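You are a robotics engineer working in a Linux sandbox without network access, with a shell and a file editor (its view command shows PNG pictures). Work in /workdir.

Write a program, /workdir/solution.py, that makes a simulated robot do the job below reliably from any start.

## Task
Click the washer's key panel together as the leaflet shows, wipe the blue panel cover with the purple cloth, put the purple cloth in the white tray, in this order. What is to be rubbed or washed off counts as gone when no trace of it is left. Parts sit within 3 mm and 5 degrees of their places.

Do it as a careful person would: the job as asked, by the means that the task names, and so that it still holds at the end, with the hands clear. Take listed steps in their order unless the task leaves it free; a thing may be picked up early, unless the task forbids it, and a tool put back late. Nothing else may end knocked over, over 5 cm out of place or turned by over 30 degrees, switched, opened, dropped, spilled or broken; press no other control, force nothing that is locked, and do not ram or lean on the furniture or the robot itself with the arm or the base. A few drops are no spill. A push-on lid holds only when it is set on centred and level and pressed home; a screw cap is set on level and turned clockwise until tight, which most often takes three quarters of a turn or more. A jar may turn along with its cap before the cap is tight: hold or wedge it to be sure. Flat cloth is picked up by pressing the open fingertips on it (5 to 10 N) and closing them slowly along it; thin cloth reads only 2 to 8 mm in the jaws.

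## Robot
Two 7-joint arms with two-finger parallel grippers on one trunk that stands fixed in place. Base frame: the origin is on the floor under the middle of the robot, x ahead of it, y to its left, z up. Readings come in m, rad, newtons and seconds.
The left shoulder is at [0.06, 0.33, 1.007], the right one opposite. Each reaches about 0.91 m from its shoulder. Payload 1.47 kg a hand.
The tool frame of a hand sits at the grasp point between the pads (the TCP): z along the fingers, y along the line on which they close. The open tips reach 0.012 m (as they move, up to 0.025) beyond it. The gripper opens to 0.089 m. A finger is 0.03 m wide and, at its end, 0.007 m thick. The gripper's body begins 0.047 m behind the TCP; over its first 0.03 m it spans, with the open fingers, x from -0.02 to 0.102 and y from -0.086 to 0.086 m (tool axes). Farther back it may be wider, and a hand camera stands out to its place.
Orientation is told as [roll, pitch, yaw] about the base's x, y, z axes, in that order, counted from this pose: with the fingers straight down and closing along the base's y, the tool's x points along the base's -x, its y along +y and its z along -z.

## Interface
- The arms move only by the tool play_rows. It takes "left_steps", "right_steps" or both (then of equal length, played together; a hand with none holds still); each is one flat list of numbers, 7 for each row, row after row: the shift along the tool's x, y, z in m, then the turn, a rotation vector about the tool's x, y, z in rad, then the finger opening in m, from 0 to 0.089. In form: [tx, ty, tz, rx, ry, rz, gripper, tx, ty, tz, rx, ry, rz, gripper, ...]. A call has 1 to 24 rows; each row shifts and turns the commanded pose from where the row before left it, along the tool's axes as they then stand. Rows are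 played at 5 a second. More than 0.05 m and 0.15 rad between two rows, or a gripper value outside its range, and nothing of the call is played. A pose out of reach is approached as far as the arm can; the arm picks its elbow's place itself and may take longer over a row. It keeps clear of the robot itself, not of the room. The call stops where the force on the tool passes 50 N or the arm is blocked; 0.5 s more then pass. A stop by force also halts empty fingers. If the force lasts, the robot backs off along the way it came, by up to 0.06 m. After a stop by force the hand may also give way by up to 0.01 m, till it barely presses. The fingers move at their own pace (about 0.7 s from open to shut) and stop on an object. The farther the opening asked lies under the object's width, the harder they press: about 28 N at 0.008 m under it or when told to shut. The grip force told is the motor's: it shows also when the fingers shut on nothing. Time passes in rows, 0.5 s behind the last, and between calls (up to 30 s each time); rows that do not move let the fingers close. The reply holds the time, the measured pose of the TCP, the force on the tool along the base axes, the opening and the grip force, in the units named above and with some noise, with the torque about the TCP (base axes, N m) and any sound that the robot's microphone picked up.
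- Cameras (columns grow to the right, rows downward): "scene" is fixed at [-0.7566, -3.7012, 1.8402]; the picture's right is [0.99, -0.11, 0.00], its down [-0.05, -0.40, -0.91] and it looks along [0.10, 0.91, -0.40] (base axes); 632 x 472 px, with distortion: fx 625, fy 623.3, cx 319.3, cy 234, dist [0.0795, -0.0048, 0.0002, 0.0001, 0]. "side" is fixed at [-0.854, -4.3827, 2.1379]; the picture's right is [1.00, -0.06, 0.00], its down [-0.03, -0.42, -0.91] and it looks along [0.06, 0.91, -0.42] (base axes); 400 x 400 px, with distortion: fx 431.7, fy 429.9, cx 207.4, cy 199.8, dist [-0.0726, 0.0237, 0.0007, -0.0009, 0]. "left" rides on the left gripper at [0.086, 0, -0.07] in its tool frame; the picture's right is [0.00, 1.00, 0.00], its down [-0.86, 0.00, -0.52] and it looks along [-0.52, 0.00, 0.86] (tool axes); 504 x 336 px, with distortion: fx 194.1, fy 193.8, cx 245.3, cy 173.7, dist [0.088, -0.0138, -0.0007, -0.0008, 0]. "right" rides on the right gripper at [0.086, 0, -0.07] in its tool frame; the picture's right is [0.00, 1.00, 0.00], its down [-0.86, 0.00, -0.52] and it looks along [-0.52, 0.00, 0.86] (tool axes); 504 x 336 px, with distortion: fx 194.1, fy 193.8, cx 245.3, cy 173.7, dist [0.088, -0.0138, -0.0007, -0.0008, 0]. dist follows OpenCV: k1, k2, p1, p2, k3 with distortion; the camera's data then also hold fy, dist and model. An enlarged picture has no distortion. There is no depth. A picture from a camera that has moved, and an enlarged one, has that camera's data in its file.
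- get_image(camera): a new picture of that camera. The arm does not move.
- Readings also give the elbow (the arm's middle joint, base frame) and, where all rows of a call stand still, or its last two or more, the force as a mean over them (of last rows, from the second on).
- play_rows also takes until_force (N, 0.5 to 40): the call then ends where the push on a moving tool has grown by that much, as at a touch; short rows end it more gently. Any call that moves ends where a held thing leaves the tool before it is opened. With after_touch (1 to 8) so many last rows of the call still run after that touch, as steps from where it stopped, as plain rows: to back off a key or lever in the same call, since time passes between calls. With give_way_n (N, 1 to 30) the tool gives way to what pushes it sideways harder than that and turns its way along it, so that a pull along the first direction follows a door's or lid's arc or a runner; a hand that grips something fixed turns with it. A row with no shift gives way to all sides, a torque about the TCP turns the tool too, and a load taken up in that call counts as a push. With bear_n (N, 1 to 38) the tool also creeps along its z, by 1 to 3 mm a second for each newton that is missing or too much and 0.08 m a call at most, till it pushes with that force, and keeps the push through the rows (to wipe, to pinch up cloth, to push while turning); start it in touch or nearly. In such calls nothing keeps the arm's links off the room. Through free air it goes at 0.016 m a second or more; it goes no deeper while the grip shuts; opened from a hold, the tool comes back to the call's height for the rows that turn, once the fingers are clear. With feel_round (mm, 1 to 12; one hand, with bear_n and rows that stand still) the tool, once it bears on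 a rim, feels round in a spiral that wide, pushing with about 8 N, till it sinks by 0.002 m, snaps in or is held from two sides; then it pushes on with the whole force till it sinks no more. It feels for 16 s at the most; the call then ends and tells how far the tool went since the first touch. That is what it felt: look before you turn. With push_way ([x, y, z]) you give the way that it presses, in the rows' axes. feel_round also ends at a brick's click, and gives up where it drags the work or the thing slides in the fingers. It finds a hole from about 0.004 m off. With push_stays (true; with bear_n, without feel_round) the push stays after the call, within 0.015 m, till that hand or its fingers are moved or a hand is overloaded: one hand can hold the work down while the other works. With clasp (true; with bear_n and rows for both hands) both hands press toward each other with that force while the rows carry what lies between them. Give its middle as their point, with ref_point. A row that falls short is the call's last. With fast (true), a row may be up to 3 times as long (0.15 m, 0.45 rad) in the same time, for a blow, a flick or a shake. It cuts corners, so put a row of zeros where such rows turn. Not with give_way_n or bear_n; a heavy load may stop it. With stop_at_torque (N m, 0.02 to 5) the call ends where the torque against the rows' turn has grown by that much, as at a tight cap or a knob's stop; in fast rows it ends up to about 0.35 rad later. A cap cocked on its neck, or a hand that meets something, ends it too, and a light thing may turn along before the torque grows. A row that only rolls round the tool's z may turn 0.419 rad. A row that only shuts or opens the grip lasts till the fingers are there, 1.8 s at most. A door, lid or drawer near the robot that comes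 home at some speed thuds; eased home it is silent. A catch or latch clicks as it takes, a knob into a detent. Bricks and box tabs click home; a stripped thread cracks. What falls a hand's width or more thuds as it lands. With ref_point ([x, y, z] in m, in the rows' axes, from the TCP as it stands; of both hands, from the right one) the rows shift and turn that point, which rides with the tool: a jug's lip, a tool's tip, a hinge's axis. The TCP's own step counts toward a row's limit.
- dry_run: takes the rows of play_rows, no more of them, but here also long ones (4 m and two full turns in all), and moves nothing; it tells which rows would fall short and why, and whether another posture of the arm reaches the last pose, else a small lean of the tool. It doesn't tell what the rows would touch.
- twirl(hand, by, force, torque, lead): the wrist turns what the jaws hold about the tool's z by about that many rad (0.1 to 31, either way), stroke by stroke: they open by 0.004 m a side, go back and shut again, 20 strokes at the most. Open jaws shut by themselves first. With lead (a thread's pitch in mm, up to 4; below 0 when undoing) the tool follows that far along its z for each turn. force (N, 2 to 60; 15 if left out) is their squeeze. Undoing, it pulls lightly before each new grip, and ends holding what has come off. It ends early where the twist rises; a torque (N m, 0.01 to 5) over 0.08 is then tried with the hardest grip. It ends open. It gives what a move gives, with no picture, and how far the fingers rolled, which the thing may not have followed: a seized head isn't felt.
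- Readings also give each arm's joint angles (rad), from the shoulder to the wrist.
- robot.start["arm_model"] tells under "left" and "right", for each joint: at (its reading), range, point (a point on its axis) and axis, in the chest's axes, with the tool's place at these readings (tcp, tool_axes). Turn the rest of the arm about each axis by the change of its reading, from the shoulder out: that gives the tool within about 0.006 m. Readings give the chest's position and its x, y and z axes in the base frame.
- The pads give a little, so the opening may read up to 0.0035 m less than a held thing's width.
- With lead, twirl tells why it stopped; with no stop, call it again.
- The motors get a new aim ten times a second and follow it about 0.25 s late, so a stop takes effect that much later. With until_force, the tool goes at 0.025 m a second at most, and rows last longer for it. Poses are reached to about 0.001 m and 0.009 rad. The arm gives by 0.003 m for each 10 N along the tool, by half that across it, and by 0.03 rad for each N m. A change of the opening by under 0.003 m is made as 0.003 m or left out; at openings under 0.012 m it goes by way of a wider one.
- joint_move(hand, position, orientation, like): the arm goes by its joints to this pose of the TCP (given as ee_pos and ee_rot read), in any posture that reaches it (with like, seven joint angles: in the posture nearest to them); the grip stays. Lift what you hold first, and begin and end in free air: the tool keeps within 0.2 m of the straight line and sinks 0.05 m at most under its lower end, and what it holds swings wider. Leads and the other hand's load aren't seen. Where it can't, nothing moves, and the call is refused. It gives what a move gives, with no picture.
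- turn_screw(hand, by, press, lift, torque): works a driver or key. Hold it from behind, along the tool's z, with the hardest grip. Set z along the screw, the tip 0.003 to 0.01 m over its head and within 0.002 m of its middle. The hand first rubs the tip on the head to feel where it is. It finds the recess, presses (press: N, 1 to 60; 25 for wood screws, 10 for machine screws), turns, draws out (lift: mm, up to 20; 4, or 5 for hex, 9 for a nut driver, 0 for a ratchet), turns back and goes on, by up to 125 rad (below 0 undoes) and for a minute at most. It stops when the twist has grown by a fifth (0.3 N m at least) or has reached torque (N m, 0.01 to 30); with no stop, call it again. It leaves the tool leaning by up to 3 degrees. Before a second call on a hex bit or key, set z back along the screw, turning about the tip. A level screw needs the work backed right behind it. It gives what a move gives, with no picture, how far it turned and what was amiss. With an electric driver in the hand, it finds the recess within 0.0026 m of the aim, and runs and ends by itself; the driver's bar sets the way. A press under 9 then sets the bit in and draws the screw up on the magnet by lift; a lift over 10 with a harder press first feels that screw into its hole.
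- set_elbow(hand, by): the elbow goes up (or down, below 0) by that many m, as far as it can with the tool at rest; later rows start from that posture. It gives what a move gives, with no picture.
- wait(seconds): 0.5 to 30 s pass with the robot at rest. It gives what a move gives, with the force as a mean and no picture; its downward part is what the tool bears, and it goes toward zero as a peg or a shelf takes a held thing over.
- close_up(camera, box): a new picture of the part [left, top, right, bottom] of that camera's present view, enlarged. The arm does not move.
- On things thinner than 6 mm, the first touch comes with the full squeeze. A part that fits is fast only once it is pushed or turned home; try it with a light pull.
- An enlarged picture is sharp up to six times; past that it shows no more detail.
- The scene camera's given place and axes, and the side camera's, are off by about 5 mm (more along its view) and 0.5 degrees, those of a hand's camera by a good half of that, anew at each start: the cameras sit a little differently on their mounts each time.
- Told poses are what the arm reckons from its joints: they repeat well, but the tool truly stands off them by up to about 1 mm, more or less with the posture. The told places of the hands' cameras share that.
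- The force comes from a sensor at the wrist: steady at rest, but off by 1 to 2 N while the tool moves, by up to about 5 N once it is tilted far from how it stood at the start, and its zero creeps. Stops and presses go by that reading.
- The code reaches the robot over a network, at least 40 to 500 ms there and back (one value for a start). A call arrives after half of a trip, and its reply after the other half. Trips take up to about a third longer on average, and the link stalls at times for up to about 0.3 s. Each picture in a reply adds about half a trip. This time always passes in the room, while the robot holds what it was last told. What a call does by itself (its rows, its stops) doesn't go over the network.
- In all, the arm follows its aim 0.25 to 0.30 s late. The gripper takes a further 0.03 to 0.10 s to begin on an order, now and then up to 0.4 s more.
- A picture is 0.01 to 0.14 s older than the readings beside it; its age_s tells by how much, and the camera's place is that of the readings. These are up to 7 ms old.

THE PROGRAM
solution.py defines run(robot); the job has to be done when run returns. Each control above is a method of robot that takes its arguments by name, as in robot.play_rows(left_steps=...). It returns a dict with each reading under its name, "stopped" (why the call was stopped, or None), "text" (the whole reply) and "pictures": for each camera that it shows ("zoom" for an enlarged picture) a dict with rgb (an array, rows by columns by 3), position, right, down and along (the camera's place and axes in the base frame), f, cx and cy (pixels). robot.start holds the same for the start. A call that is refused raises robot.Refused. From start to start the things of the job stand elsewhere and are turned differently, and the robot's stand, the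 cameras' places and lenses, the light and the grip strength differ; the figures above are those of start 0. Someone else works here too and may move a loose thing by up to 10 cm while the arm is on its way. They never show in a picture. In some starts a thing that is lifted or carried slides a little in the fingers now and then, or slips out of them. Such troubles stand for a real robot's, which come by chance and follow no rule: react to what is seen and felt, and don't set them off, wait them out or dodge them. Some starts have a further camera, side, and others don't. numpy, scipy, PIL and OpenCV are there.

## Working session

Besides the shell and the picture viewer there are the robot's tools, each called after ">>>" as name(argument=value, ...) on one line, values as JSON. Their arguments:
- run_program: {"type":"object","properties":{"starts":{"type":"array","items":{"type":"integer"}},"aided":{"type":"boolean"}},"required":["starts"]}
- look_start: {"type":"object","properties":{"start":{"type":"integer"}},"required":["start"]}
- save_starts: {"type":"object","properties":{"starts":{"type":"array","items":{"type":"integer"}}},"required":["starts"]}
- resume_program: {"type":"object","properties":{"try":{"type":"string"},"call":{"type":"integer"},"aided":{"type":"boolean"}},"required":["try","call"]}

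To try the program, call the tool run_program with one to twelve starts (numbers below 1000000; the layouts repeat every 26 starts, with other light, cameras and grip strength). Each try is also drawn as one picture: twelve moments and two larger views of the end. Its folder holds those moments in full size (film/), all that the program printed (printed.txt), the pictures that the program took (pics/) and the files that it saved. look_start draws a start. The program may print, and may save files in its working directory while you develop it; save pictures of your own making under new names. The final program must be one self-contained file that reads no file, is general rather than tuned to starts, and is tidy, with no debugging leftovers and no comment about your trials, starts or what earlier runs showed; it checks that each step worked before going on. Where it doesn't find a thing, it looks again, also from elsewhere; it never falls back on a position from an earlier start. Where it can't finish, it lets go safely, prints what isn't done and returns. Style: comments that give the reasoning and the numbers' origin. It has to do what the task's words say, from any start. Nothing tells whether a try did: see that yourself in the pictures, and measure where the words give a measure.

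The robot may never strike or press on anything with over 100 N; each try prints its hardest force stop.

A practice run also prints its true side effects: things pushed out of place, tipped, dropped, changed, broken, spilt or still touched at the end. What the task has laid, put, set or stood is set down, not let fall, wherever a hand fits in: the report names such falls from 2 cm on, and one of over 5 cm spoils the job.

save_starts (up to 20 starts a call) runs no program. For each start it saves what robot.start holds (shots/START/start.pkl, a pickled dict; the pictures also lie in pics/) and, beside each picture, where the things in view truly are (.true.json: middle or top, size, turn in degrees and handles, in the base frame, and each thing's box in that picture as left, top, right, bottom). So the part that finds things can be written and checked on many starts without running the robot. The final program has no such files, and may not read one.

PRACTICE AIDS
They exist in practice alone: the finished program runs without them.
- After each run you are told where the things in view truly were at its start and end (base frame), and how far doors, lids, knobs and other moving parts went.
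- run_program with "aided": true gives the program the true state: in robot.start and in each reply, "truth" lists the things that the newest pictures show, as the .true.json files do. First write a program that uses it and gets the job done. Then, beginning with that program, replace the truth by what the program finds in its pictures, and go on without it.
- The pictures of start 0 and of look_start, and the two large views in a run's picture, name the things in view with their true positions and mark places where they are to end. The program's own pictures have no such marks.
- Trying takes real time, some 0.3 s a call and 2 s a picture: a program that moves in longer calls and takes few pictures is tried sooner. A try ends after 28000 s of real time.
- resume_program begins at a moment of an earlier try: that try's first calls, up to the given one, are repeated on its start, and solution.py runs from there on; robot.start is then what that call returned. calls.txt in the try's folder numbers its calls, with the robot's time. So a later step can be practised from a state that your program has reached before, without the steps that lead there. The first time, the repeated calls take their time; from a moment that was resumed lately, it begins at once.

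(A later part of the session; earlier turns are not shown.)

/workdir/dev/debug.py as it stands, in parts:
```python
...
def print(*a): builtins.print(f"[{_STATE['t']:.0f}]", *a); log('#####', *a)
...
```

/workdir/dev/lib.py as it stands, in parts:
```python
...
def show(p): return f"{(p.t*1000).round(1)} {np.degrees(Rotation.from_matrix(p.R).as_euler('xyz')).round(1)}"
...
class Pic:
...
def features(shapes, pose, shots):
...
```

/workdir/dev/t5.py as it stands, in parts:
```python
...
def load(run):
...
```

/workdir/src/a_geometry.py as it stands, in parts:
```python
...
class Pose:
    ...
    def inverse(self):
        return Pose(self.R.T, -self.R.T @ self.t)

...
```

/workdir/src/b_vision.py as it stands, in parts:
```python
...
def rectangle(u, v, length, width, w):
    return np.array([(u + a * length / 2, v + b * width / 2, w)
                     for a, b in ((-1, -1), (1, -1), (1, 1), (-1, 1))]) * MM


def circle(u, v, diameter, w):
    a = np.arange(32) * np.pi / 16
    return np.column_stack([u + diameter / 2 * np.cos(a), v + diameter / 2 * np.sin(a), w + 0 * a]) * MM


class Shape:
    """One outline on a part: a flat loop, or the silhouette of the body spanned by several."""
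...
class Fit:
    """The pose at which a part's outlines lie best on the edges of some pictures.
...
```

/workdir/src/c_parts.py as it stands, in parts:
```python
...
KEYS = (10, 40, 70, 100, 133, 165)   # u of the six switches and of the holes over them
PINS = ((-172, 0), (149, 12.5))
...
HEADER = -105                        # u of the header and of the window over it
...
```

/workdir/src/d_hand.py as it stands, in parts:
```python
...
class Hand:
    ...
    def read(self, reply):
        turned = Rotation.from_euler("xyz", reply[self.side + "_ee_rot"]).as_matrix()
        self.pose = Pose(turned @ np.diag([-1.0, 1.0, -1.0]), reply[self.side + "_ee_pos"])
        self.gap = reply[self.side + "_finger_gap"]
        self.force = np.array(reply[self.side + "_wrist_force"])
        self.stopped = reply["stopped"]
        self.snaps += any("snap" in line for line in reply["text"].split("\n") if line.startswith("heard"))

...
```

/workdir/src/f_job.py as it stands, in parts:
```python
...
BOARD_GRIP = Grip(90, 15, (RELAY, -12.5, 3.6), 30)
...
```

View /workdir/start0/pics/000_scene.png

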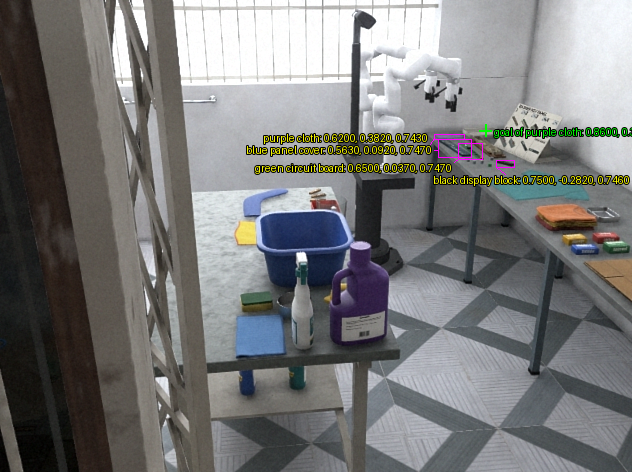

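```bash
cd /workdir && grep -v "   fit" runs/020_start30/log.txt | cut -c1-230 | head -120
```

```text
   1    3.1 L face_forward<prepare n=12 p=[ 398.1  236.3 1040.2] a=[-0.1 -0.2  0. ] d=[ 0.1  0.2 -0.2] gap=88.8 F=[ 0.8  0.2 -0.2] q=[ 0.6 -0.5 -0.3  2.2 -0.1  1.3  0.4]
   2    6.3 R face_forward<prepare n=12 p=[ 476.  -636.1 1033.2] a=[-0.  -0.  -0.2] d=[ 0.5  0.1 -0.4] gap=88.8 F=[0.3 0.1 0.1] q=[-0.4  0.1 -0.2  1.7  0.   1.3 -0.7]
   3    9.3 R travel<park n=11 p=[ 499.8 -300.2  950.3] a=[-0.1 14.8  0.1] d=[-0.2 -0.2  0.3] gap=88.8 F=[ 0.  -0.2 -0.1] q=[-0.1 -0.2  0.2  2.4  0.   0.7  0. ]
   4   11.9 L travel<survey n=9 p=[583.   80.1 955.6] a=[-0.1 31.1 -0.1] d=[-0.1  0.1 -0.1] gap=88.8 F=[ 0.  -0.1  0.3] q=[ 0.6  0.1 -0.2  2.1 -0.5  0.5  0.9]
   5   11.9 PIC 1 left survey<calibrate []
   6   15.6 L travel<calibrate n=7 p=[556.4 -25.3 846.2] a=[-0.1 31.  -0. ] d=[0.5 0.3 0.2] gap=88.8 F=[-0.2 -0.1  0.3] q=[ 0.9  0.4 -0.2  2.  -0.7  0.4  1.3]
   8   15.6 PIC 2 left calibrate<insist [(332, 504)]
   9   19.8 L travel<calibrate n=13 p=[586.1  11.2 846.5] a=[-79.8  30.8  -0.2] d=[-0.6  0.1  0.5] gap=88.8 F=[ 0.8 -1.2 -0.6] q=[-0.5  0.8  1.   1.9 -0.5  0.5 -0.7]
  11   19.8 PIC 3 left calibrate<insist [(332, 504)]
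  12   24.9 L travel<calibrate n=17 p=[610.1 -24.9 851.6] a=[-0.1  0.1  0.1] d=[-0.4  0.7  0.2] gap=88.8 F=[ 0.1  0.3 -0.1] q=[ 0.3  0.8  0.4  1.3 -0.3  1.1  0.7]
  14   24.9 PIC 4 left calibrate<insist [(332, 504)]
  15   29.5 L travel<calibrate n=15 p=[593.  -28.  852.8] a=[80.3 11.  -0.2] d=[ 0.2 -0.2 -0.1] gap=88.8 F=[-0.7  0.7 -0.1] q=[ 0.6  0.8  0.1  1.2 -0.3  1.2  2.2]
  17   29.5 PIC 5 left calibrate<insist [(332, 504)]
  18   34.8 L travel<calibrate n=18 p=[534.  -25.6 834.2] a=[-0.1 44.8  0.1] d=[ 0.1 -0.   0.1] gap=88.8 F=[-0.5  0.   0.9] q=[ 0.8  0.4 -0.   2.1 -1.5  0.5  2.1]
  20   34.8 PIC 6 left calibrate<insist [(332, 504)]
  20   34.8 MOUNT [ 1.  -0.5 -4.5] [-0.2 -0.1 -0.2] cover [592.6  33.7 739.6] [ -0.1   0.  -90.3] miss 0.9 5
  21   38.6 L travel<park n=11 p=[499.7 300.1 949. ] a=[-0.2 15.   0.1] d=[-0.3  0.1 -0.6] gap=88.8 F=[-0.2 -0.1  0.3] q=[ 0.4 -0.3 -0.3  2.4 -0.2  0.7  0.2]
  22   40.6 R travel<survey n=6 p=[ 593.3 -229.3  954.7] a=[ 0.1 31.1 -0.1] d=[ 0.2  0.7 -1. ] gap=88.8 F=[ 0.  -0.7  0.2] q=[-0.1 -0.   0.3  2.3 -0.3  0.3  0.4]
  23   40.6 PIC 7 right survey<calibrate []
  24   44.2 R travel<calibrate n=7 p=[554.3 -95.2 852.1] a=[ 0.1 31.1 -0.1] d=[-0.6 -0.3  0.5] gap=88.8 F=[ 0.6 -0.3  0.3] q=[ 0.1  0.2  0.3  2.2 -1.1  0.3  1.4]
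  26   44.2 PIC 8 right calibrate<insist [(332, 504)]
  27   48.5 R travel<calibrate n=13 p=[586.  -58.  851.9] a=[-80.   30.9  -0.1] d=[0.4 0.3 0.3] gap=88.8 F=[ 0.4 -0.1 -0.3] q=[ 0.5  0.7  0.2  1.3 -0.6  1.4  2.3]
  29   48.5 PIC 9 right calibrate<insist [(332, 504)]
  30   53.5 R travel<calibrate n=17 p=[610.  -95.3 856.7] a=[ 0. -0.  0.] d=[ 0.5 -0.4 -0.4] gap=88.8 F=[ 0.3  0.  -0.1] q=[-0.1  0.6  0.6  1.6 -0.4  1.   0.7]
  32   53.5 PIC 10 right calibrate<insist [(332, 504)]
  33   58.6 R travel<calibrate n=17 p=[ 585.9 -131.3  852.4] a=[79.9 31.1  0. ] d=[0.3 0.3 0.8] gap=88.8 F=[0.2 0.2 0.7] q=[-0.9  0.8  1.2  2.1 -0.5  0.6 -0.9]
  35   58.6 PIC 11 right calibrate<insist [(332, 504)]
  36   63.3 R travel<calibrate n=15 p=[532.5 -95.4 839.9] a=[ 0.3 44.9 -0.3] d=[-0.3 -0.5  0.1] gap=88.8 F=[ 0.4 -0.5  0.1] q=[ 0.9  0.4 -0.1  2.3  1.3 -0.5 -0.5]
  38   63.3 PIC 12 right calibrate<insist [(332, 504)]
  38   63.3 MOUNT [3.1 0.1 1. ] [-0.1  0.   0. ] cover [591.5  32.9 740.8] [ -0.   -0.  -90.2] miss 1.14 5
  39   66.9 R travel<park n=9 p=[ 500.1 -300.3  950.8] a=[-0.  14.8 -0. ] d=[ 0.1 -0.3  0. ] gap=88.8 F=[ 0.7 -0.2  0. ] q=[-0.4  0.2  0.6  1.8  2.9 -0.9 -2.9]
  40   69.5 L travel<survey n=9 p=[583.9  80.2 955.7] a=[ 0.4 30.9 -0.4] d=[0.8 0.2 0.4] gap=88.8 F=[-0.1  0.1  0.6] q=[ 0.5  0.1 -0.   2.1 -0.5  0.5  0.9]
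  41   69.5 PIC 13 left survey<leads []
  42   73.0 L travel<find n=7 p=[723.2  51.4 850.9] a=[ 0.1 31.1  0.1] d=[-0.1  0.2  0. ] gap=88.8 F=[-0.2 -0.3  0.1] q=[ 0.5  0.7 -0.1  1.6 -0.4  0.4  0.8]
  45   73.0 PIC 14 left find<measure_shell [(332, 504), (332, 504)]
  46   76.4 L travel<survey n=7 p=[583.2  80.4 955.4] a=[ 0.1 31.1  0.1] d=[0.1 0.4 0.1] gap=88.8 F=[-0.5 -0.1  0.5] q=[ 0.6  0.1 -0.1  2.1 -0.5  0.5  0.9]
  47   76.4 PIC 15 left survey<leads []
  48   80.2 L travel<find n=7 p=[641.   86.6 831.3] a=[-1.5 15.1  0. ] d=[ 0.3 -0.2  0.1] gap=88.8 F=[0.2 0.3 0.3] q=[ 0.4  0.5 -0.   1.8 -0.2  0.6  0.5]
  49   80.2 PIC 16 left find<fit_board []
  50   82.3 L take<fit_board n=4 p=[665.8  86.  795.6] a=[-1.3 15.  -0.2] d=[ 0.1 -0.1  0.2] gap=29.7 F=[-0.2  0.3  0. ] q=[ 0.4  0.7 -0.   1.7 -0.2  0.5  0.5]
  51   84.2 L touch<take n=6 p=[666.   85.7 771.2] a=[-1.3 15.  -0.2] d=[ 0.3 -0.3 -0.3] gap=29.7 F=[ 0.  -0.1  0.1] q=[ 0.4  0.7 -0.   1.7 -0.2  0.5  0.5]
  52   85.4 L take<fit_board n=2 p=[665.9  85.7 771.3] a=[-1.3 15.  -0.2] d=[ 0.2 -0.3 -0.2] gap=29.7 F=[ 0.1 -0.1  0. ] q=[ 0.4  0.7 -0.   1.7 -0.2  0.5  0.5]
  53   87.2 L jaws<take n=4 p=[665.8  85.7 771.3] a=[-1.3 15.  -0.2] d=[ 0.1 -0.3 -0.2] gap=22.1 F=[-0.3  0.  -0.3] q=[ 0.4  0.7 -0.   1.7 -0.2  0.5  0.5]
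  54   90.8 L carry<fit_board n=14 p=[756.4  73.5 810. ] a=[-0. 15.  0.] d=[ 0.6  0.3 -0.6] gap=22.1 F=[-0.2 -0.1 -0.2] q=[ 0.4  1.  -0.   1.1 -0.1  0.8  0.4]
  55   90.8 PIC 17 left lower_into_seat<fit_board []
  56   93.2 L nudge<lower_into_seat n=6 p=[756.6  73.  809.9] a=[ 0.2 13.9 -0.3] d=[ 0.2  0.4 -0.2] gap=22.1 F=[ 0.  -0.1 -0.8] q=[ 0.4  1.   0.   1.1 -0.1  0.9  0.4]
  57   93.2 PIC 18 left lower_into_seat<fit_board []
  58   98.9 L withdraw<insist n=10 p=[666.   85.6 830. ] a=[-1.4 14.6 -0.1] d=[ 0.1 -0.1  0. ] gap=22.1 F=[ 0.2  0.2 -0.8] q=[ 0.4  0.6 -0.   1.7 -0.2  0.6  0.5]
  59  104.2 L touch<withdraw n=22 p=[667.5  85.2 771.4] a=[-1.4 14.7 -0.2] d=[0. 0. 0.] gap=22.1 F=[-0.5  0.2  1. ] q=[ 0.4  0.7 -0.   1.7 -0.2  0.5  0.5] stopped in row 22
  60  106.0 L jaws<release n=4 p=[667.5  85.2 771.4] a=[-1.3 14.8 -0.2] d=[0. 0. 0.] gap=32.4 F=[-0.3  0.   0.1] q=[ 0.4  0.7 -0.   1.7 -0.2  0.5  0.5]
  61  108.7 L withdraw<insist n=9 p=[667.   85.1 824.9] a=[-1.4 14.8 -0.3] d=[-0.5 -0.1  0.3] gap=32.4 F=[0. 0. 0.] q=[ 0.4  0.6 -0.   1.7 -0.2  0.6  0.5]
  61  108.7 #####   the green circuit board is not seen in the fingers as it should be: once more
  62  110.6 L travel<find n=6 p=[722.2  51.  851.1] a=[-0.  31.2  0.1] d=[-0.6  0.2  0.4] gap=88.8 F=[-0.7 -0.2  0.1] q=[ 0.6  0.7 -0.2  1.6 -0.3  0.4  0.7]
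  65  110.6 PIC 19 left find<measure_shell [(332, 504), (332, 504)]
  66  114.2 L travel<survey n=7 p=[582.9  80.2 955. ] a=[-0.  31.2  0.1] d=[-0.2  0.2 -0.3] gap=88.8 F=[-0.1 -0.2  0.1] q=[ 0.8  0.1 -0.3  2.1 -0.5  0.5  0.9]
  67  114.2 PIC 20 left survey<leads []
  68  118.1 L travel<find n=7 p=[641.8  87.1 830.1] a=[-1.  15.1 -0.3] d=[-0.7 -0.2 -0.7] gap=88.8 F=[-0.4 -0.2  0.4] q=[ 0.5  0.5 -0.1  1.8 -0.1  0.6  0.5]
  69  118.1 PIC 21 left find<fit_board []
  70  120.2 L take<fit_board n=4 p=[667.   86.2 795.5] a=[-1.4 14.9 -0. ] d=[-0.  -0.1  0.3] gap=30.4 F=[-0.4 -0.2  0.3] q=[ 0.5  0.7 -0.1  1.7 -0.1  0.5  0.4]
  71  122.2 L touch<take n=6 p=[667.5  86.  771.2] a=[-1.4 14.9 -0. ] d=[ 0.5 -0.2 -0.2] gap=30.4 F=[ 0.2 -0.2  0.1] q=[ 0.5  0.7 -0.1  1.7 -0.1  0.5  0.4]
  72  123.4 L take<fit_board n=2 p=[667.4  86.  771.3] a=[-1.4 14.9 -0. ] d=[ 0.4 -0.2 -0.1] gap=30.4 F=[ 0.4 -0.2  0.1] q=[ 0.5  0.7 -0.1  1.7 -0.1  0.5  0.4]
  73  125.2 L jaws<take n=4 p=[667.4  85.9 771.4] a=[-1.4 14.9 -0. ] d=[ 0.4 -0.3  0. ] gap=22.1 F=[ 0.4 -0.3 -0.1] q=[ 0.5  0.7 -0.1  1.7 -0.1  0.5  0.4]
  74  128.8 L carry<fit_board n=14 p=[756.4  73.7 810.8] a=[ 0.1 14.9 -0.1] d=[0.3 0.2 0.1] gap=22.1 F=[-0.1 -0.3 -0.7] q=[ 0.4  1.  -0.1  1.1 -0.   0.8  0.4]
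  75  128.8 PIC 22 left lower_into_seat<fit_board []
  76  134.2 L withdraw<insist n=10 p=[667.1  85.8 830.6] a=[-1.4 15.  -0.1] d=[-0.3 -0.2 -0.2] gap=22.1 F=[-0.2 -0.3 -0.5] q=[ 0.5  0.6 -0.1  1.7 -0.1  0.6  0.4]
  77  139.5 L touch<withdraw n=22 p=[667.1  85.7 771.5] a=[-1.4 14.9 -0.1] d=[0. 0. 0.] gap=22.1 F=[-0.7 -0.4  1.8] q=[ 0.5  0.7 -0.1  1.7 -0.1  0.5  0.4] stopped in row 22
  78  141.3 L jaws<release n=4 p=[666.1  85.8 771.4] a=[-1.4 14.9 -0. ] d=[-1.   0.1 -0.1] gap=32.4 F=[0.  0.  0.3] q=[ 0.5  0.7 -0.1  1.7 -0.1  0.5  0.5]
  79  143.9 L withdraw<insist n=9 p=[666.5  86.  824.7] a=[-1.4 14.9 -0. ] d=[-0.6  0.3  0.1] gap=32.4 F=[-0.2 -0.3  0.1] q=[ 0.5  0.6 -0.1  1.7 -0.1  0.6  0.4]
  79  143.9 #####   the green circuit board is not seen in the fingers as it should be: once more
  80  145.9 L travel<find n=6 p=[722.3  51.2 851. ] a=[-0.3 30.8  0.4] d=[-0.7  0.2  0.2] gap=88.8 F=[-0.8 -0.2  0.7] q=[ 0.6  0.7 -0.3  1.6 -0.2  0.4  0.6]
  83  145.9 PIC 23 left find<measure_shell [(332, 504), (332, 504)]
  84  149.4 L travel<survey n=7 p=[582.5  79.4 954.7] a=[-0.1 31.1 -0. ] d=[-0.6 -0.6 -0.6] gap=88.8 F=[-0.5  0.1  0.1] q=[ 0.9  0.1 -0.4  2.1 -0.5  0.5  0.9]
  85  149.4 PIC 24 left survey<leads []
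  86  153.0 L travel<find n=7 p=[641.5  88.2 830.9] a=[-1.5 15.   0.1] d=[-0.2 -0.   0. ] gap=88.8 F=[-0.1 -0.1 -0.1] q=[ 0.6  0.5 -0.2  1.8  0.   0.6  0.4]
  87  153.0 PIC 25 left find<fit_board []
  88  155.0 L take<fit_board n=4 p=[666.8  87.9 795.4] a=[-1.1 14.9 -0.3] d=[0.2 0.5 0.2] gap=29.9 F=[ 0.  -0.4  0.3] q=[ 0.6  0.7 -0.2  1.7  0.   0.5  0.4]
  89  157.0 L touch<take n=6 p=[667.2  88.  771.3] a=[-1.1 14.9 -0.3] d=[0.5 0.3 0. ] gap=29.9 F=[ 0.  -0.2  0.1] q=[ 0.6  0.7 -0.2  1.7  0.   0.5  0.4]
  90  158.2 L take<fit_board n=2 p=[667.1  88.1 771.4] a=[-1.1 14.9 -0.3] d=[0.4 0.4 0.1] gap=29.9 F=[ 0.  -0.3  0.1] q=[ 0.6  0.7 -0.2  1.7  0.   0.5  0.4]
  91  160.0 L jaws<take n=4 p=[667.1  88.  771.7] a=[-1.2 14.9  0.2] d=[0.4 0.3 0.4] gap=22.1 F=[ 0.1 -0.3  0.1] q=[ 0.6  0.7 -0.2  1.7  0.   0.5  0.4]
  92  163.6 L carry<fit_board n=14 p=[756.   74.  810.6] a=[ 0.3 15.1 -0.4] d=[-0.3 -0.2 -0.4] gap=22.1 F=[ 0.1 -0.2 -0.6] q=[ 0.5  1.  -0.2  1.1  0.1  0.8  0.4]
  93  163.6 PIC 26 left lower_into_seat<fit_board []
  94  166.0 L nudge<lower_into_seat n=6 p=[756.5  72.2 810.6] a=[-0.2 13.8  0.7] d=[-0.1  0.1 -0. ] gap=22.1 F=[-0.2 -0.1 -0.6] q=[ 0.5  1.  -0.2  1.1  0.   0.9  0.4]
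  95  166.0 PIC 27 left lower_into_seat<fit_board []
  96  168.5 L nudge<lower_into_seat n=6 p=[757.2  72.6 811.3] a=[ 0.2 13.6  0. ] d=[0.1 0.4 0.4] gap=22.1 F=[-0.3 -0.3 -0.6] q=[ 0.5  1.  -0.2  1.   0.1  0.9  0.4]
  97  168.5 PIC 28 left lower_into_seat<fit_board []
  98  172.2 L touch<lower_into_seat n=12 p=[757.4  72.5 792.3] a=[ 0.2 13.6  0.1] d=[0. 0. 0.] gap=22.1 F=[-0.4 -0.1  0.7] q=[ 0.5  1.  -0.2  1.   0.1  0.8  0.4] stopped in row 12
  99  174.1 L jaws<release n=4 p=[756.5  72.3 792.2] a=[ 0.2 13.6  0.1] d=[-0.9 -0.2 -0.1] gap=30.4 F=[ 0.1  0.  -0.1] q=[ 0.5  1.  -0.2  1.1  0.1  0.8  0.4]
 100  175.8 L travel<find n=5 p=[756.6  72.2 824.3] a=[ 0.2 13.6  0.1] d=[-0.8 -0.3 -0.3] gap=30.4 F=[-0.3 -0.3  0.2] q=[ 0.5  1.  -0.2  1.   0.1  0.9  0.4]
 101  177.4 L travel<find n=4 p=[730.6  73.6 851.1] a=[ 0.2 14.9  0.2] d=[-0.2  0.1 -0.2] gap=88.8 F=[ 0.3 -0.4  0.2] q=[ 0.5  0.8 -0.2  1.3  0.   0.8  0.4]
 102  177.4 PIC 29 left find<fit_board []
 102  177.4 ##### Done: the board on its pins
 103  180.9 L travel<park n=11 p=[499.6 299.5 949.1] a=[ 0.1 15.   0.2] d=[-0.4 -0.5 -0.5] gap=88.8 F=[-0.1 -0.1  0. ] q=[ 0.4 -0.3 -0.3  2.4 -0.2  0.7  0.2]
 104  183.9 R travel<free_spot n=10 p=[576.4 -21.7 935.7] a=[-0.2 30.9  0.1] d=[-0.  -0.1 -0.8] gap=88.8 F=[ 0.3 -0.3  0. ] q=[ 0.4  0.7  0.6  1.3  2.2 -1.  -1.9]
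 105  183.9 PIC 30 right free_spot<hand_over_display []
 106  186.8 R travel<survey n=8 p=[ 592.8 -230.3  956.5] a=[ 0.2 31.  -0.1] d=[-0.3 -0.3  0. ] gap=88.8 F=[-0.1 -0.4 -0.2] q=[-0.3  0.4  0.7  1.7  2.5 -0.7 -2.4]
 107  186.8 PIC 31 right survey<leads []
 108  190.4 R travel<find n=10 p=[ 707.1 -308.8  817.1] a=[ 0.1 31.  -0.1] d=[-0.1 -0.3 -0.1] gap=88.8 F=[ 0.4 -0.7  0.4] q=[-0.2  0.9  0.6  1.4  2.3 -0.6 -2.5]
 110  190.4 PIC 32 right find<hand_over_display [(332, 504)]
 111  192.9 R travel<hand_over_display n=4 p=[ 707.2 -308.3  825.9] a=[ 0.1 31.   0. ] d=[0.  0.3 0.1] gap=88.8 F=[ 0.4 -0.6  0. ] q=[-0.3  0.9  0.6  1.3  2.3 -0.6 -2.5]
 112  194.7 R travel<hand_over_display n=16 p=[ 718.9 -309.4  825.6] a=[21.4 23.5  0. ] d=[-23.8   0.5   5.7] gap=44.9 F=[ 0.3  0.1 -0.5] q=[-0.4  1.5  1.6  0.8  1.6 -1.3 -3.1] right hand out of reach, approached as far as the arm
 112  194.7 #####   the right arm cannot get where it should: once more
 113  196.3 L travel<park n=4 p=[499.8 299.5 950.2] a=[ 0.  15.   0.2] d=[-0.2 -0.5  0.6] gap=88.8 F=[-0.3  0.1 -0.1] q=[ 0.4 -0.3 -0.3  2.4 -0.2  0.7  0.2]
 114  199.5 R travel<free_spot n=11 p=[577.2 -21.5 936.7] a=[-0.1 31.4 -0.2] d=[0.8 0.1 0.2] gap=88.8 F=[ 0.4 -0.6  0.1] q=[ 0.   1.1  1.4  1.4  1.6 -1.4 -1.7]
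 115  199.5 PIC 33 right free_spot<hand_over_display []
 116  202.4 R travel<survey n=8 p=[ 592.9 -230.1  955.7] a=[-0.2 31.1  0.3] d=[-0.2 -0.1 -0.8] gap=88.8 F=[ 0.4 -0.3  0. ] q=[-0.7  1.   1.6  1.8  1.7 -1.2 -1.9]
 117  202.4 PIC 34 right survey<leads []
 118  207.3 R travel<find n=10 p=[ 707.4 -308.4  817.7] a=[ 0.2 31.1 -0.2] d=[ 0.4  0.2 -0.2] gap=88.8 F=[ 0.5 -0.4  0.4] q=[-0.6  1.2  1.3  1.4  1.5 -1.  -2.2]
 120  207.3 PIC 35 right find<hand_over_display [(332, 504)]
 121  209.8 R travel<hand_over_display n=4 p=[ 707.1 -308.7  825.8] a=[ 0.2 31.1 -0.2] d=[-0.1 -0.2  0. ] gap=88.8 F=[ 0.8 -0.3  0. ] q=[-0.6  1.2  1.3  1.4  1.5 -1.  -2.2]
 122  211.6 R travel<hand_over_display n=16 p=[ 719.  -310.1  825. ] a=[21.4 23.8  0.2] d=[-23.9  -0.2   4.8] gap=44.4 F=[ 0.4 -0.2  0.4] q=[-0.4  1.4  1.6  0.8  1.6 -1.3 -3.1] right hand out of reach, approached as far as the arm
 122  211.6 #####   the right arm cannot get where it should: once more
 123  213.2 L travel<park n=4 p=[499.9 300.  949.8] a=[ 0.2 15.1 -0.3] d=[-0.1  0.   0.2] gap=88.8 F=[ 0.3 -0.5 -0.5] q=[ 0.4 -0.3 -0.3  2.4 -0.1  0.7  0.2]
 124  216.4 R travel<free_spot n=11 p=[576.7 -20.5 935.8] a=[-0.1 30.8 -0.1] d=[ 0.3  1.1 -0.7] gap=88.3 F=[ 0.6 -0.3  0.2] q=[ 0.1  1.   1.3  1.4  1.6 -1.4 -1.7]
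 125  216.4 PIC 36 right free_spot<hand_over_display []
 126  219.3 R travel<survey n=8 p=[ 593.4 -229.6  956.7] a=[-0.  31.1 -0.1] d=[0.3 0.4 0.2] gap=88.3 F=[ 0.5 -0.5 -0.3] q=[-0.7  0.9  1.6  1.8  1.7 -1.2 -1.9]
 127  219.3 PIC 37 right survey<leads []
 128  224.1 R travel<find n=10 p=[ 707.  -308.6  818.4] a=[-0.  31.1 -0.2] d=[-0.   0.1  0.6] gap=88.3 F=[ 0.5 -0.6  0.3] q=[-0.6  1.2  1.3  1.4  1.5 -1.  -2.2]
 130  224.1 PIC 38 right find<hand_over_display [(332, 504)]
 131  226.7 R travel<hand_over_display n=4 p=[ 707.8 -308.3  825.8] a=[-0.  31.1 -0.1] d=[0.8 0.3 0. ] gap=88.3 F=[ 0.5 -0.4  0.1] q=[-0.6  1.2  1.3  1.4  1.5 -1.  -2.2]
 132  228.5 R travel<hand_over_display n=16 p=[ 718.1 -308.6  825.7] a=[22.3 23.8 -0.4] d=[-24.8   1.1   5.6] gap=44.9 F=[ 0.7 -0.4  0.3] q=[-0.4  1.5  1.7  0.9  1.5 -1.3 -3.1] right hand out of reach, approached as far as the arm
```

```bash
cd /workdir && python - <<'E'
import pickle, numpy as np
s=pickle.load(open('shots/0/start.pkl','rb'))
for k,v in s['arm_model'].items():
    print(k)
    if isinstance(v,dict):
        for a,b in v.items(): print('  ',a,np.round(b,3).tolist() if not isinstance(b,str) else b)
E
ls dev
```

```text
left
   at [0.666, -0.369, -0.281, 2.195, -0.104, 1.303, -2.71]
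   range [[-3.054, 3.054], [-2.025, 2.059], [-3.054, 3.054], [-0.052, 3.159], [-3.054, 3.054], [-1.658, 3.107], [-3.054, 3.054]]
   point [[0.06, 0.33, 0.0], [0.06, 0.33, 0.0], [-0.023, 0.395, 0.273], [0.023, 0.378, 0.292], [0.345, 0.238, 0.275], [0.345, 0.238, 0.275], [0.414, 0.207, 0.178]]
   axis [[0.0, 0.0, -1.0], [0.618, 0.786, 0.0], [0.283, -0.223, -0.933], [0.39, 0.915, -0.1], [-0.876, 0.403, 0.264], [0.418, 0.909, 0.0], [-0.0, 0.0, 1.0]]
base.py
comp.py
debug.py
dims.py
ex1.py
ex10.py
ex11.py
ex12.py
ex13.py
ex2.py
ex3.py
ex4.py
ex5.py
ex6.py
ex7.py
ex8.py
ex9.py
hand.py
hand_old.py
kin.py
lib.py
mounts006.pkl
ortho.py
pics.py
sheet.py
t1.py
t2.py
t3.py
t4.py
t5.py
t6.py
vis.pyTraceback (most recent call last):
  File "<stdin>", line 6, in <module>
    return _wrapfunc(a, 'round', decimals=decimals, out=out)
    return _wrapit(obj, method, *args, **kwds)
    result = getattr(arr, method)(*args, **kwds)
numpy._core._exceptions._UFuncOutputCastingError: Cannot cast ufunc 'multiply' output from dtype('float64') to dtype('bool') with casting rule 'same_kind'
```

```bash
cd /workdir && cat dev/kin.py; python - <<'E'
import pickle, numpy as np
for n in (0,5,17):
    s=pickle.load(open(f'shots/{n}/start.pkl','rb'))
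    print(s['chest position'], s['chest axes'])
    for k,v in s['arm_model'].items():
        print(k)
        if isinstance(v,dict):
            for a,b in v.items():
                if n==0 or a in('point',): print('  ',a,b)
E
```

```text
import numpy as np, pickle
from scipy.spatial.transform import Rotation as Rot
from scipy.optimize import least_squares
R0 = np.diag([-1.0, 1.0, -1.0])
def rot(roll=0., pitch=0., yaw=0.):
    return Rot.from_euler('xyz', [roll, pitch, yaw]).as_matrix() @ R0
class Kin:
    def __init__(s, start, side):
        m = start['arm_model'][side]
        s.at = np.array(m['at']); s.rng = np.array(m['range']); s.pt = np.array(m['point']) + np.array(start['chest position'])
        s.ax = np.array(m['axis']); s.ax /= np.linalg.norm(s.ax, axis=1)[:, None]
        s.tcp = np.array(m['tcp']) + np.array(start['chest position']); s.R = np.array(m['tool_axes']).T
    def fk(s, q, pts=False):
        R = np.eye(3); t = np.zeros(3); P = []
        for i in range(7):
            P.append(R @ s.pt[i] + t)
            Ri = Rot.from_rotvec(s.ax[i]*(q[i]-s.at[i])).as_matrix()
            t = t + R @ (s.pt[i] - Ri @ s.pt[i]); R = R @ Ri
        if pts: return np.array(P)
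        return R @ s.tcp + t, R @ s.R
    def wrist(s, p, R):
        "distance from shoulder to the wrist centre for the best / worst last joint"
        z = R[:, 2]; c = p - z*0.247
        d = c - s.pt[0]; dz = d @ z; dr = np.linalg.norm(d - dz*z)
        return np.hypot(dz, dr-0.076)
if __name__ == '__main__':
    st = pickle.load(open('shots/0/start.pkl', 'rb'))
    for side in ('left', 'right'):
        k = Kin(st, side)
        print(side, np.linalg.norm(k.pt[3]-k.pt[1]), np.linalg.norm(k.pt[4]-k.pt[3]), k.pt[6]-k.pt[5], k.tcp-k.pt[6])
    L, R = Kin(st, 'left'), Kin(st, 'right')
    print(R.fk([0.553, 1.08, 0.084, 0.471, -0.161, 1.464, -2.548]), R.wrist(np.array([0.6842, 0.0505, 0.9492]), rot(0,-0.152,0)))
    for name, k, sg in (('L', L, 1), ('R', R, -1)):
      for y in (0.23, 0.15, 0.1, 0.05, 0.02, -0.02, -0.06, -0.1, -0.13):
        for z in (0.78, 0.83):
            p = np.array([0.76, y, z])
            print(name, y, z, 'pitch', [round(k.wrist(p, rot(0, -np.radians(a), 0)), 3) for a in (0, 5, 10, 15, 20, 25, 30)], 'roll', [round(k.wrist(p, rot(-sg*np.radians(a), 0, 0)), 3) for a in (10, 20, 30, 40, 50)])
[0.0, -0.0, 1.0071] [[1.0, 0.0, 0.0], [0.0, 1.0, 0.0], [0.0, 0.0, 1.0]]
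left
   at [0.66602, -0.36861, -0.28082, 2.19475, -0.10385, 1.30324, -2.71032]
   range [[-3.05433, 3.05433], [-2.02458, 2.05949], [-3.05433, 3.05433], [-0.05236, 3.15905], [-3.05433, 3.05433], [-1.65806, 3.10669], [-3.05433, 3.05433]]
   point [[0.06, 0.33, 0.0], [0.06, 0.33, 0.0], [-0.023, 0.3952, 0.2733], [0.023, 0.3776, 0.2915], [0.345, 0.2385, 0.2754], [0.345, 0.2385, 0.2754], [0.4141, 0.2068, 0.1784]]
   axis [[0.0, 0.0, -1.0], [0.6179, 0.7863, 0.0], [0.2833, -0.2226, -0.9328], [0.3904, 0.9152, -0.0999], [-0.8764, 0.4026, 0.2641], [0.4175, 0.9087, 0.0], [-0.0002, 0.0001, 1.0]]
   slides [False, False, False, False, False, False, False]
   tcp [0.4141, 0.2068, 0.0286]
   tool_axes [[-1.0, -0.0007, -0.0002], [-0.0007, 1.0, -0.0001], [0.0002, -0.0001, -1.0]]
right
   at [0.74735, -0.13875, -0.23457, 1.95896, -0.03299, 1.31825, -2.61799]
   range [[-3.05433, 3.05433], [-2.02458, 2.05949], [-3.05433, 3.05433], [-0.05236, 3.15905], [-3.05433, 3.05433], [-1.65806, 3.10669], [-3.05433, 3.05433]]
   point [[0.06, -0.33, 0.0], [0.06, -0.33, 0.0], [0.0303, -0.3575, 0.2902], [0.0757, -0.3321, 0.2972], [0.3809, -0.1589, 0.2865], [0.3809, -0.1589, 0.2865], [0.4467, -0.1209, 0.1895]]
   axis [[0.0, 0.0, 1.0], [-0.6798, 0.7334, 0.0], [-0.1014, -0.094, 0.9904], [-0.4924, 0.8698, 0.0321], [0.8386, 0.4839, -0.2503], [-0.4998, 0.8661, 0.0001], [-0.0004, 0.0, -1.0]]
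   slides [False, False, False, False, False, False, False]
   tcp [0.4467, -0.1209, 0.0397]
   tool_axes [[-1.0, 0.0002, 0.0004], [0.0002, 1.0, 0.0], [-0.0004, 0.0, -1.0]]
[0.0001, 0.0002, 1.0069] [[1.0, -0.0004, 0.0], [0.0004, 1.0, 0.0], [0.0, 0.0, 1.0]]
left
   point [[0.06, 0.33, 0.0], [0.06, 0.33, 0.0], [0.0869, 0.1937, 0.258], [0.138, 0.2055, 0.2589], [0.4758, 0.2991, 0.2366], [0.4758, 0.2991, 0.2366], [0.5464, 0.3272, 0.1396]]
right
   point [[0.06, -0.33, 0.0], [0.06, -0.33, 0.0], [0.0563, -0.3319, 0.293], [0.1005, -0.3036, 0.2937], [0.3922, -0.1174, 0.234], [0.3922, -0.1174, 0.234], [0.4563, -0.0764, 0.1371]]
[-0.0002, 0.0001, 1.0071] [[1.0, -0.0004, 0.0], [0.0004, 1.0, 0.0], [0.0, 0.0, 1.0]]
left
   point [[0.06, 0.33, 0.0], [0.06, 0.33, 0.0], [0.0387, 0.507, 0.2326], [0.081, 0.4843, 0.2537], [0.355, 0.2671, 0.2865], [0.355, 0.2671, 0.2865], [0.4095, 0.2143, 0.1894]]
right
   point [[0.06, -0.33, 0.0], [0.06, -0.33, 0.0], [0.0627, -0.3285, 0.293], [0.1065, -0.2995, 0.2924], [0.3948, -0.1088, 0.2308], [0.3948, -0.1088, 0.2308], [0.4583, -0.0669, 0.1338]]
```

```bash
cd /workdir && cat > dev/t7.py <<'E'
exec(open('/workdir/dev/lib.py').read())
def board(size=12, w=6.6, solid=False, relay=True):
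    s = [Shape("green", rectangle(0, 0, 360, 38, 0), rectangle(0, 0, 360, 38, 1.6)),
     Shape("not green", rectangle(HEADER, 5, 40, 6, 1.6), rectangle(HEADER, 5, 40, 6, 5), rectangle(HEADER, 5, 37.6, 3.6, 6.2))]
    s += [Shape("not green", circle(u, v, 7.2, 1.6)) for u, v in PINS]
    s += [Shape("not green", *([rectangle(u, 0, size, size, 1.6)] if solid else []), rectangle(u, 0, size, size, w)) for u in KEYS]
    return s
for n in (17,18,22,26,27,28):
    p = Pic('020', n)
    for kw in (dict(), dict(solid=True), dict(solid=True,size=12,w=5.6), dict(solid=True,size=12.6,w=5.6)):
        sh = board(**kw)
        f = Fit(sh, p.expected, p.shots, [4,1,4,1.2,3.2,1.2], pivot=BOARD_GRIP.point)
        print(n, kw, show(p.expected.inverse()@f.pose), round(f.share,2), round(f.weakest,2), f.count, {k:v[1:] for k,v in features(sh, f.pose, p.shots).items()})
E
python dev/t7.py; grep -n "fit board" runs/020_start30/log.txt | cut -c1-220 | awk 'NR<14 || NR>125'
```

```text
17 {} [-0.7  0.1  0.6] [ 1.2 -0.   0.2] 0.8 0.51 444 {-1: (1.0, -0.05), 0: (0.95, 0.01), 3: (0.65, -0.25), 6: (0.77, 0.13), 12: (1.0, -0.33), 15: (0.49, -0.42), 18: (0.53, -0.29), 21: (0.64, -0.3), 24: (0.93, -0.13)}
17 {'solid': True} [-0.4  0.2  0.8] [ 1.5 -0.   0.2] 0.68 0.29 407 {-1: (1.0, -0.1), 0: (0.96, 0.01), 3: (0.67, -0.22), 6: (0.76, 0.19), 12: (0.17, 0.91), 15: (0.42, 0.19), 18: (0.3, 0.23), 21: (0.37, 0.3), 24: (0.29, -0.05)}
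17 {'solid': True, 'size': 12, 'w': 5.6} [-0.1  0.5  1.3] [ 1.8 -0.1  0.2] 0.62 0.0 366 {-1: (1.0, -0.17), 0: (0.96, 0.01), 3: (0.66, -0.21), 6: (0.75, 0.13), 12: (0.25, 1.05), 15: (0.33, 0.04), 18: (0.15, 0.11), 21: (0.24, -0.09), 24: (0.0, 0.67)}
17 {'solid': True, 'size': 12.6, 'w': 5.6} [-0.3  0.4  1.1] [ 1.7 -0.1  0.2] 0.63 0.08 377 {-1: (1.0, -0.19), 0: (0.95, 0.01), 3: (0.67, -0.2), 6: (0.76, 0.17), 12: (0.23, 1.35), 15: (0.31, 0.58), 18: (0.16, 0.08), 21: (0.22, 0.06), 24: (0.05, -0.11)}
18 {} [-0.1 -0.2  0. ] [ 0.3 -0.1 -0. ] 0.76 0.45 421 {-1: (1.0, -0.27), 0: (0.88, 0.01), 3: (0.7, -0.24), 6: (0.91, 0.15), 12: (0.5, -0.39), 15: (0.4, -0.52), 18: (0.53, -0.21), 21: (0.55, -0.35), 24: (1.0, -0.09)}
18 {'solid': True} [ 0.3 -0.   0.3] [ 0.7 -0.  -0. ] 0.67 0.3 402 {-1: (0.67, -0.3), 0: (0.88, -0.0), 3: (0.74, -0.15), 6: (0.91, 0.16), 12: (0.17, 0.85), 15: (0.42, 0.16), 18: (0.32, 0.11), 21: (0.39, 0.16), 24: (0.32, -0.05)}
18 {'solid': True, 'size': 12, 'w': 5.6} [0.5 0.3 0.8] [ 1.  -0.2  0. ] 0.6 0.0 356 {-1: (0.0, -0.52), 0: (0.88, 0.01), 3: (0.74, -0.12), 6: (0.91, 0.16), 12: (0.25, 1.29), 15: (0.29, 0.18), 18: (0.15, 0.02), 21: (0.18, 0.2), 24: (0.0, 0.7)}
18 {'solid': True, 'size': 12.6, 'w': 5.6} [0.4 0.2 0.7] [ 0.9 -0.2  0. ] 0.61 0.03 370 {-1: (0.0, -0.52), 0: (0.88, 0.01), 3: (0.74, -0.15), 6: (0.91, 0.15), 12: (0.23, 1.36), 15: (0.33, 0.27), 18: (0.21, 0.09), 21: (0.24, -0.02), 24: (0.08, -0.36)}
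22 {} [-1.   0.1  0.7] [ 1.3 -0.1  0.1] 0.75 0.53 416 {-1: (1.0, -0.09), 0: (0.92, 0.02), 3: (0.57, -0.05), 6: (0.59, 0.21), 12: (0.4, -0.41), 15: (0.57, -0.35), 18: (0.57, -0.34), 21: (0.6, -0.33), 24: (0.85, -0.27)}
22 {'solid': True} [-0.8  0.2  0.9] [ 1.5 -0.1  0.1] 0.65 0.28 390 {-1: (1.0, -0.13), 0: (0.92, 0.0), 3: (0.59, -0.03), 6: (0.59, 0.2), 12: (0.25, 0.65), 15: (0.44, 0.08), 18: (0.3, 0.04), 21: (0.39, 0.22), 24: (0.28, 0.7)}
22 {'solid': True, 'size': 12, 'w': 5.6} [-0.4  0.4  1.4] [ 1.9 -0.1  0.1] 0.6 0.0 352 {-1: (1.0, -0.28), 0: (0.91, 0.01), 3: (0.6, -0.0), 6: (0.59, 0.23), 12: (0.25, 0.85), 15: (0.29, 0.08), 18: (0.18, 0.05), 21: (0.2, 0.05), 24: (0.0, 0.99)}
22 {'solid': True, 'size': 12.6, 'w': 5.6} [-0.7  0.3  1.3] [ 1.9 -0.2  0.1] 0.59 0.17 357 {-1: (1.0, -0.3), 0: (0.92, 0.01), 3: (0.58, -0.0), 6: (0.59, 0.24), 12: (0.25, 0.97), 15: (0.28, 0.11), 18: (0.17, 0.03), 21: (0.21, 0.05), 24: (0.11, 1.23)}
26 {} [-1.9  0.4  0.6] [ 1.2 -0.4  0.1] 0.73 0.49 409 {-1: (1.0, -0.01), 0: (0.92, 0.01), 3: (0.56, -0.07), 6: (0.55, 0.37), 12: (0.2, -0.48), 15: (0.53, -0.39), 18: (0.64, -0.33), 21: (0.49, -0.27), 24: (0.96, -0.15)}
26 {'solid': True} [-1.7  0.5  0.9] [ 1.7 -0.5  0.1] 0.64 0.28 385 {-1: (1.0, -0.06), 0: (0.92, -0.01), 3: (0.56, -0.06), 6: (0.45, 0.37), 12: (0.42, -0.05), 15: (0.39, 0.74), 18: (0.37, 0.15), 21: (0.4, 0.03), 24: (0.28, 0.85)}
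26 {'solid': True, 'size': 12, 'w': 5.6} [-1.3  0.8  1.4] [ 2.  -0.5  0.2] 0.58 0.0 343 {-1: (1.0, -0.08), 0: (0.93, 0.01), 3: (0.55, -0.02), 6: (0.41, 0.4), 12: (0.42, 0.39), 15: (0.27, 0.18), 18: (0.18, 0.12), 21: (0.18, 0.17), 24: (0.0, 0.62)}
26 {'solid': True, 'size': 12.6, 'w': 5.6} [-1.6  0.7  1.3] [ 1.9 -0.5  0.2] 0.59 0.14 354 {-1: (1.0, -0.19), 0: (0.92, 0.01), 3: (0.54, -0.03), 6: (0.45, 0.4), 12: (0.25, 0.52), 15: (0.24, 0.59), 18: (0.22, 0.09), 21: (0.21, -0.21), 24: (0.17, 0.52)}
27 {} [ 0.1 -0.6 -0.3] [-0.  -0.  -0.2] 0.75 0.51 416 {-1: (1.0, -0.06), 0: (0.9, 0.03), 3: (0.57, -0.1), 6: (0.77, 0.09), 12: (0.4, -0.41), 15: (0.57, -0.34), 18: (0.7, -0.34), 21: (0.51, -0.26), 24: (0.93, -0.09)}
27 {'solid': True} [ 0.3 -0.6 -0.1] [ 0.4 -0.  -0.2] 0.64 0.32 384 {-1: (1.0, -0.07), 0: (0.86, -0.01), 3: (0.58, -0.05), 6: (0.68, 0.12), 12: (0.17, 0.61), 15: (0.42, 0.26), 18: (0.35, 0.11), 21: (0.4, 0.24), 24: (0.3, 0.18)}
27 {'solid': True, 'size': 12, 'w': 5.6} [ 0.7 -0.3  0.4] [ 0.6 -0.  -0.2] 0.57 0.03 339 {-1: (1.0, -0.07), 0: (0.87, 0.03), 3: (0.56, -0.04), 6: (0.68, 0.16), 12: (0.25, 1.23), 15: (0.27, 0.33), 18: (0.15, 0.5), 21: (0.2, 0.01), 24: (0.03, 0.27)}
27 {'solid': True, 'size': 12.6, 'w': 5.6} [ 0.4 -0.4  0.3] [ 0.5 -0.1 -0.1] 0.61 0.22 368 {-1: (1.0, -0.14), 0: (0.86, 0.01), 3: (0.56, -0.06), 6: (0.68, 0.14), 12: (0.23, 1.37), 15: (0.33, 0.23), 18: (0.28, 0.28), 21: (0.33, 0.12), 24: (0.22, 0.69)}
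28 {} [0.3 0.4 0.3] [ 0.2 -0.   0.1] 0.74 0.56 414 {-1: (1.0, -0.06), 0: (0.88, 0.0), 3: (0.57, -0.07), 6: (0.64, 0.18), 12: (0.6, -0.35), 15: (0.66, -0.35), 18: (0.64, -0.33), 21: (0.57, -0.23), 24: (0.89, -0.06)}
28 {'solid': True} [0.4 0.5 0.5] [ 0.4 -0.   0.1] 0.64 0.33 386 {-1: (1.0, -0.05), 0: (0.87, -0.01), 3: (0.53, -0.0), 6: (0.64, 0.18), 12: (0.17, 0.86), 15: (0.51, 0.27), 18: (0.37, 0.14), 21: (0.39, 0.33), 24: (0.32, 0.21)}
28 {'solid': True, 'size': 12, 'w': 5.6} [0.7 0.8 1.1] [ 0.9 -0.1  0.1] 0.55 0.03 329 {-1: (1.0, -0.03), 0: (0.87, 0.0), 3: (0.54, 0.1), 6: (0.59, 0.2), 12: (0.25, 0.54), 15: (0.22, 0.71), 18: (0.13, 0.93), 21: (0.25, -0.01), 24: (0.06, 0.08)}
28 {'solid': True, 'size': 12.6, 'w': 5.6} [0.5 0.7 1. ] [ 0.8 -0.1  0.1] 0.59 0.22 359 {-1: (1.0, -0.06), 0: (0.86, -0.01), 3: (0.52, 0.1), 6: (0.64, 0.17), 12: (0.25, 0.07), 15: (0.34, 0.93), 18: (0.26, -0.17), 21: (0.34, 0.01), 24: (0.22, -0.06)}
62:  47   76.4    fit board refine<search [669.9  70.3 739.7] [ 5.1  4.  87.9] moved [6.3 0.2 0. ] [ 5.1  4.  -1.2] share 0.47 weak 0.00 n 443
63:  47   76.4    fit board refine<search [670.3  71.1 736.5] [ 0.1 -0.1 88.7] moved [ 0.7 -0.3 -3.2] [ 0.1 -0.1  0.7] share 0.43 weak 0.00 n 408
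64:  47   76.4    fit board refine<search [669.7  63.3 739.4] [ -4.6  -0.2 -91.4] moved [ 0.7 -0.3 -0.2] [-4.6 -0.2 -0.5] share 0.78 weak 0.45 n 730
65:  47   76.4    fit board refine<search [669.6  63.3 739.6] [ -0.   -0.1 -91.4] moved [-0.  -0.3 -0.1] [-0.  -0.1  0. ] share 0.81 weak 0.47 n 761
68:  49   80.2    fit board refine<find [669.6  63.2 739.8] [  1.8  -0.1 -91.4] moved [ 0.1 -0.   0.2] [ 1.8 -0.1 -0.1] share 0.80 weak 0.51 n 751
69:  49   80.2    fit board refine<find [669.6  63.2 739.8] [  0.2  -0.1 -91.4] moved [0.  0.1 0.1] [ 0.2 -0.1 -0. ] share 0.85 weak 0.47 n 799
76:  55   90.8    fit board find_in_hand<lower_into_seat [760.7  51.8 778.9] [  1.2   0.2 -89.9] moved [-0.6  0.1  0.6] [ 1.2 -0.   0.2] share 0.76 weak 0.29 n 454
79:  57   93.2    fit board find_in_hand<lower_into_seat [760.2  51.3 778.9] [  0.3  -0.1 -89.8] moved [-0.1 -0.2  0. ] [ 0.2 -0.1 -0. ] share 0.72 weak 0.24 n 427
80:  57   93.2    fit board find_in_hand<lower_into_seat [760.2  51.3 778.9] [  0.4  -0.1 -89.8] moved [-0.1 -0.2  3. ] [ 0.2 -0.1 -0. ] share 0.72 weak 0.24 n 430
81:  57   93.2    fit board find_in_hand<lower_into_seat [760.2  51.3 778.9] [  0.4  -0.1 -89.8] moved [-0.1 -0.2 -3. ] [ 0.2 -0.1 -0. ] share 0.72 weak 0.24 n 426
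82:  57   93.2    fit board find_in_hand<lower_into_seat [760.2  51.3 778.9] [  0.4  -0.1 -89.8] moved [-0.1 -4.2  0. ] [ 0.2 -0.1 -0. ] share 0.72 weak 0.24 n 428
83:  57   93.2    fit board find_in_hand<lower_into_seat [760.2  51.3 778.9] [  0.4  -0.1 -89.8] moved [-0.1  3.8  0. ] [ 0.3 -0.1 -0. ] share 0.72 weak 0.24 n 426
84:  57   93.2    fit board find_in_hand<lower_into_seat [760.2  51.3 778.9] [  0.3  -0.1 -89.8] moved [-0.1  0.1  0.9] [ 4.2 -0.1 -0. ] share 0.72 weak 0.24 n 427
216:  75  128.8    fit board find_in_hand<lower_into_seat [760.6  52.1 779.9] [  1.3  -0.2 -89.8] moved [-1.  -4.5 -4.2] [-7.7 -0.1  0.1] share 0.72 weak 0.21 n 425
217:  75  128.8    fit board find_in_hand<lower_into_seat [758.1  53.6 782.4] [ 18.5   0.1 -90. ] moved [-2.5  1.4 -1.3] [ 9.5  0.2 -0.1] share 0.24 weak 0.00 n 135
218:  75  128.8    fit board find_in_hand<lower_into_seat [760.3  51.5 779.1] [  0.5  -0.3 -89.8] moved [-0.4  0.2  8.9] [ 9.5 -0.2  0.1] share 0.65 weak 0.18 n 389
219:  75  128.8    fit board find_in_hand<lower_into_seat [760.6  52.1 779.9] [  1.4  -0.2 -89.8] moved [-1.  -0.5  5.8] [-7.6 -0.1  0.1] share 0.72 weak 0.21 n 429
220:  75  128.8    fit board find_in_hand<lower_into_seat [760.1  51.2 771.4] [ -8.   -0.3 -88.5] moved [-0.1 -2.8  1.2] [ 1.  -0.4  1.3] share 0.13 weak 0.00 n 91
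221:  75  128.8    fit board find_in_hand<lower_into_seat [760.6  52.  779.7] [  1.1  -0.2 -89.8] moved [-0.9  4.3  9.5] [10.1 -0.1  0.1] share 0.70 weak 0.21 n 416
222:  75  128.8    fit board find_in_hand<lower_into_seat [764.3  50.  776.6] [ 11.7  -1.5 -88.2] moved [ 1.1 -1.4  1.9] [ 2.7 -1.1  1.9] share 0.16 weak 0.00 n 98
223:  75  128.8    fit board find_in_hand<lower_into_seat [760.6  52.1 779.9] [  1.3  -0.2 -89.8] moved [-1.   3.5  5.8] [-7.7 -0.1  0.1] share 0.72 weak 0.18 n 425
235:  85  149.4    fit board refine<search [670.6  65.7 740. ] [ 7.   0.6 88.6] moved [ 1.7 -0.5  0.4] [ 7.   0.6 -0.5] share 0.45 weak 0.00 n 420
236:  85  149.4    fit board refine<search [670.8  65.1 738.3] [ 0.1  0.1 88.7] moved [-0.6  0.  -1.3] [0.1 0.1 0.1] share 0.44 weak 0.00 n 412
237:  85  149.4    fit board refine<search [670.5  64.7 739.9] [ -6.4  -0.2 -91.3] moved [-0.7  0.5  0.3] [-6.4 -0.2 -0.5] share 0.85 weak 0.56 n 797
238:  85  149.4    fit board refine<search [670.6  64.7 739.3] [ -0.1  -0.1 -91.3] moved [-0.  -0.1 -0.3] [-0.1 -0.1  0. ] share 0.88 weak 0.40 n 824
241:  87  153.0    fit board refine<find [670.5  64.5 739.6] [  1.2  -0.1 -91.3] moved [ 0.2 -0.1  0.3] [ 1.2 -0.1  0. ] share 0.80 weak 0.36 n 752
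242:  87  153.0    fit board refine<find [670.5  64.5 739.6] [  0.1  -0.1 -91.3] moved [ 0.  0. -0.] [ 0.1 -0.1 -0. ] share 0.81 weak 0.30 n 764
249:  93  163.6    fit board find_in_hand<lower_into_seat [760.5  52.3 779.5] [  1.5  -0.5 -89.8] moved [-1.9  0.4  0.7] [ 1.3 -0.4  0.1] share 0.73 weak 0.45 n 438
252:  95  166.0    fit board find_in_hand<lower_into_seat [759.6  51.  778.7] [  0.2   0.5 -90.2] moved [ 0.1 -0.6 -0.3] [-0.  -0.  -0.2] share 0.73 weak 0.38 n 437
255:  97  168.5    fit board find_in_hand<lower_into_seat [760.7  50.8 780. ] [  0.1  -0.2 -89.9] moved [0.3 0.4 0.3] [ 0.2 -0.   0.1] share 0.72 weak 0.33 n 428
261: 102  177.4    fit board refine<find [760.9  51.  760.2] [  2.   -0.1 -89.8] moved [-0.2  0.6  0.5] [ 2.  -0.1  0.1] share 0.73 weak 0.42 n 686
262: 102  177.4    fit board refine<find [760.8  50.9 760.2] [  0.1  -0.1 -89.9] moved [0.  0.  0.1] [ 0.1 -0.1 -0. ] share 0.73 weak 0.48 n 687
```

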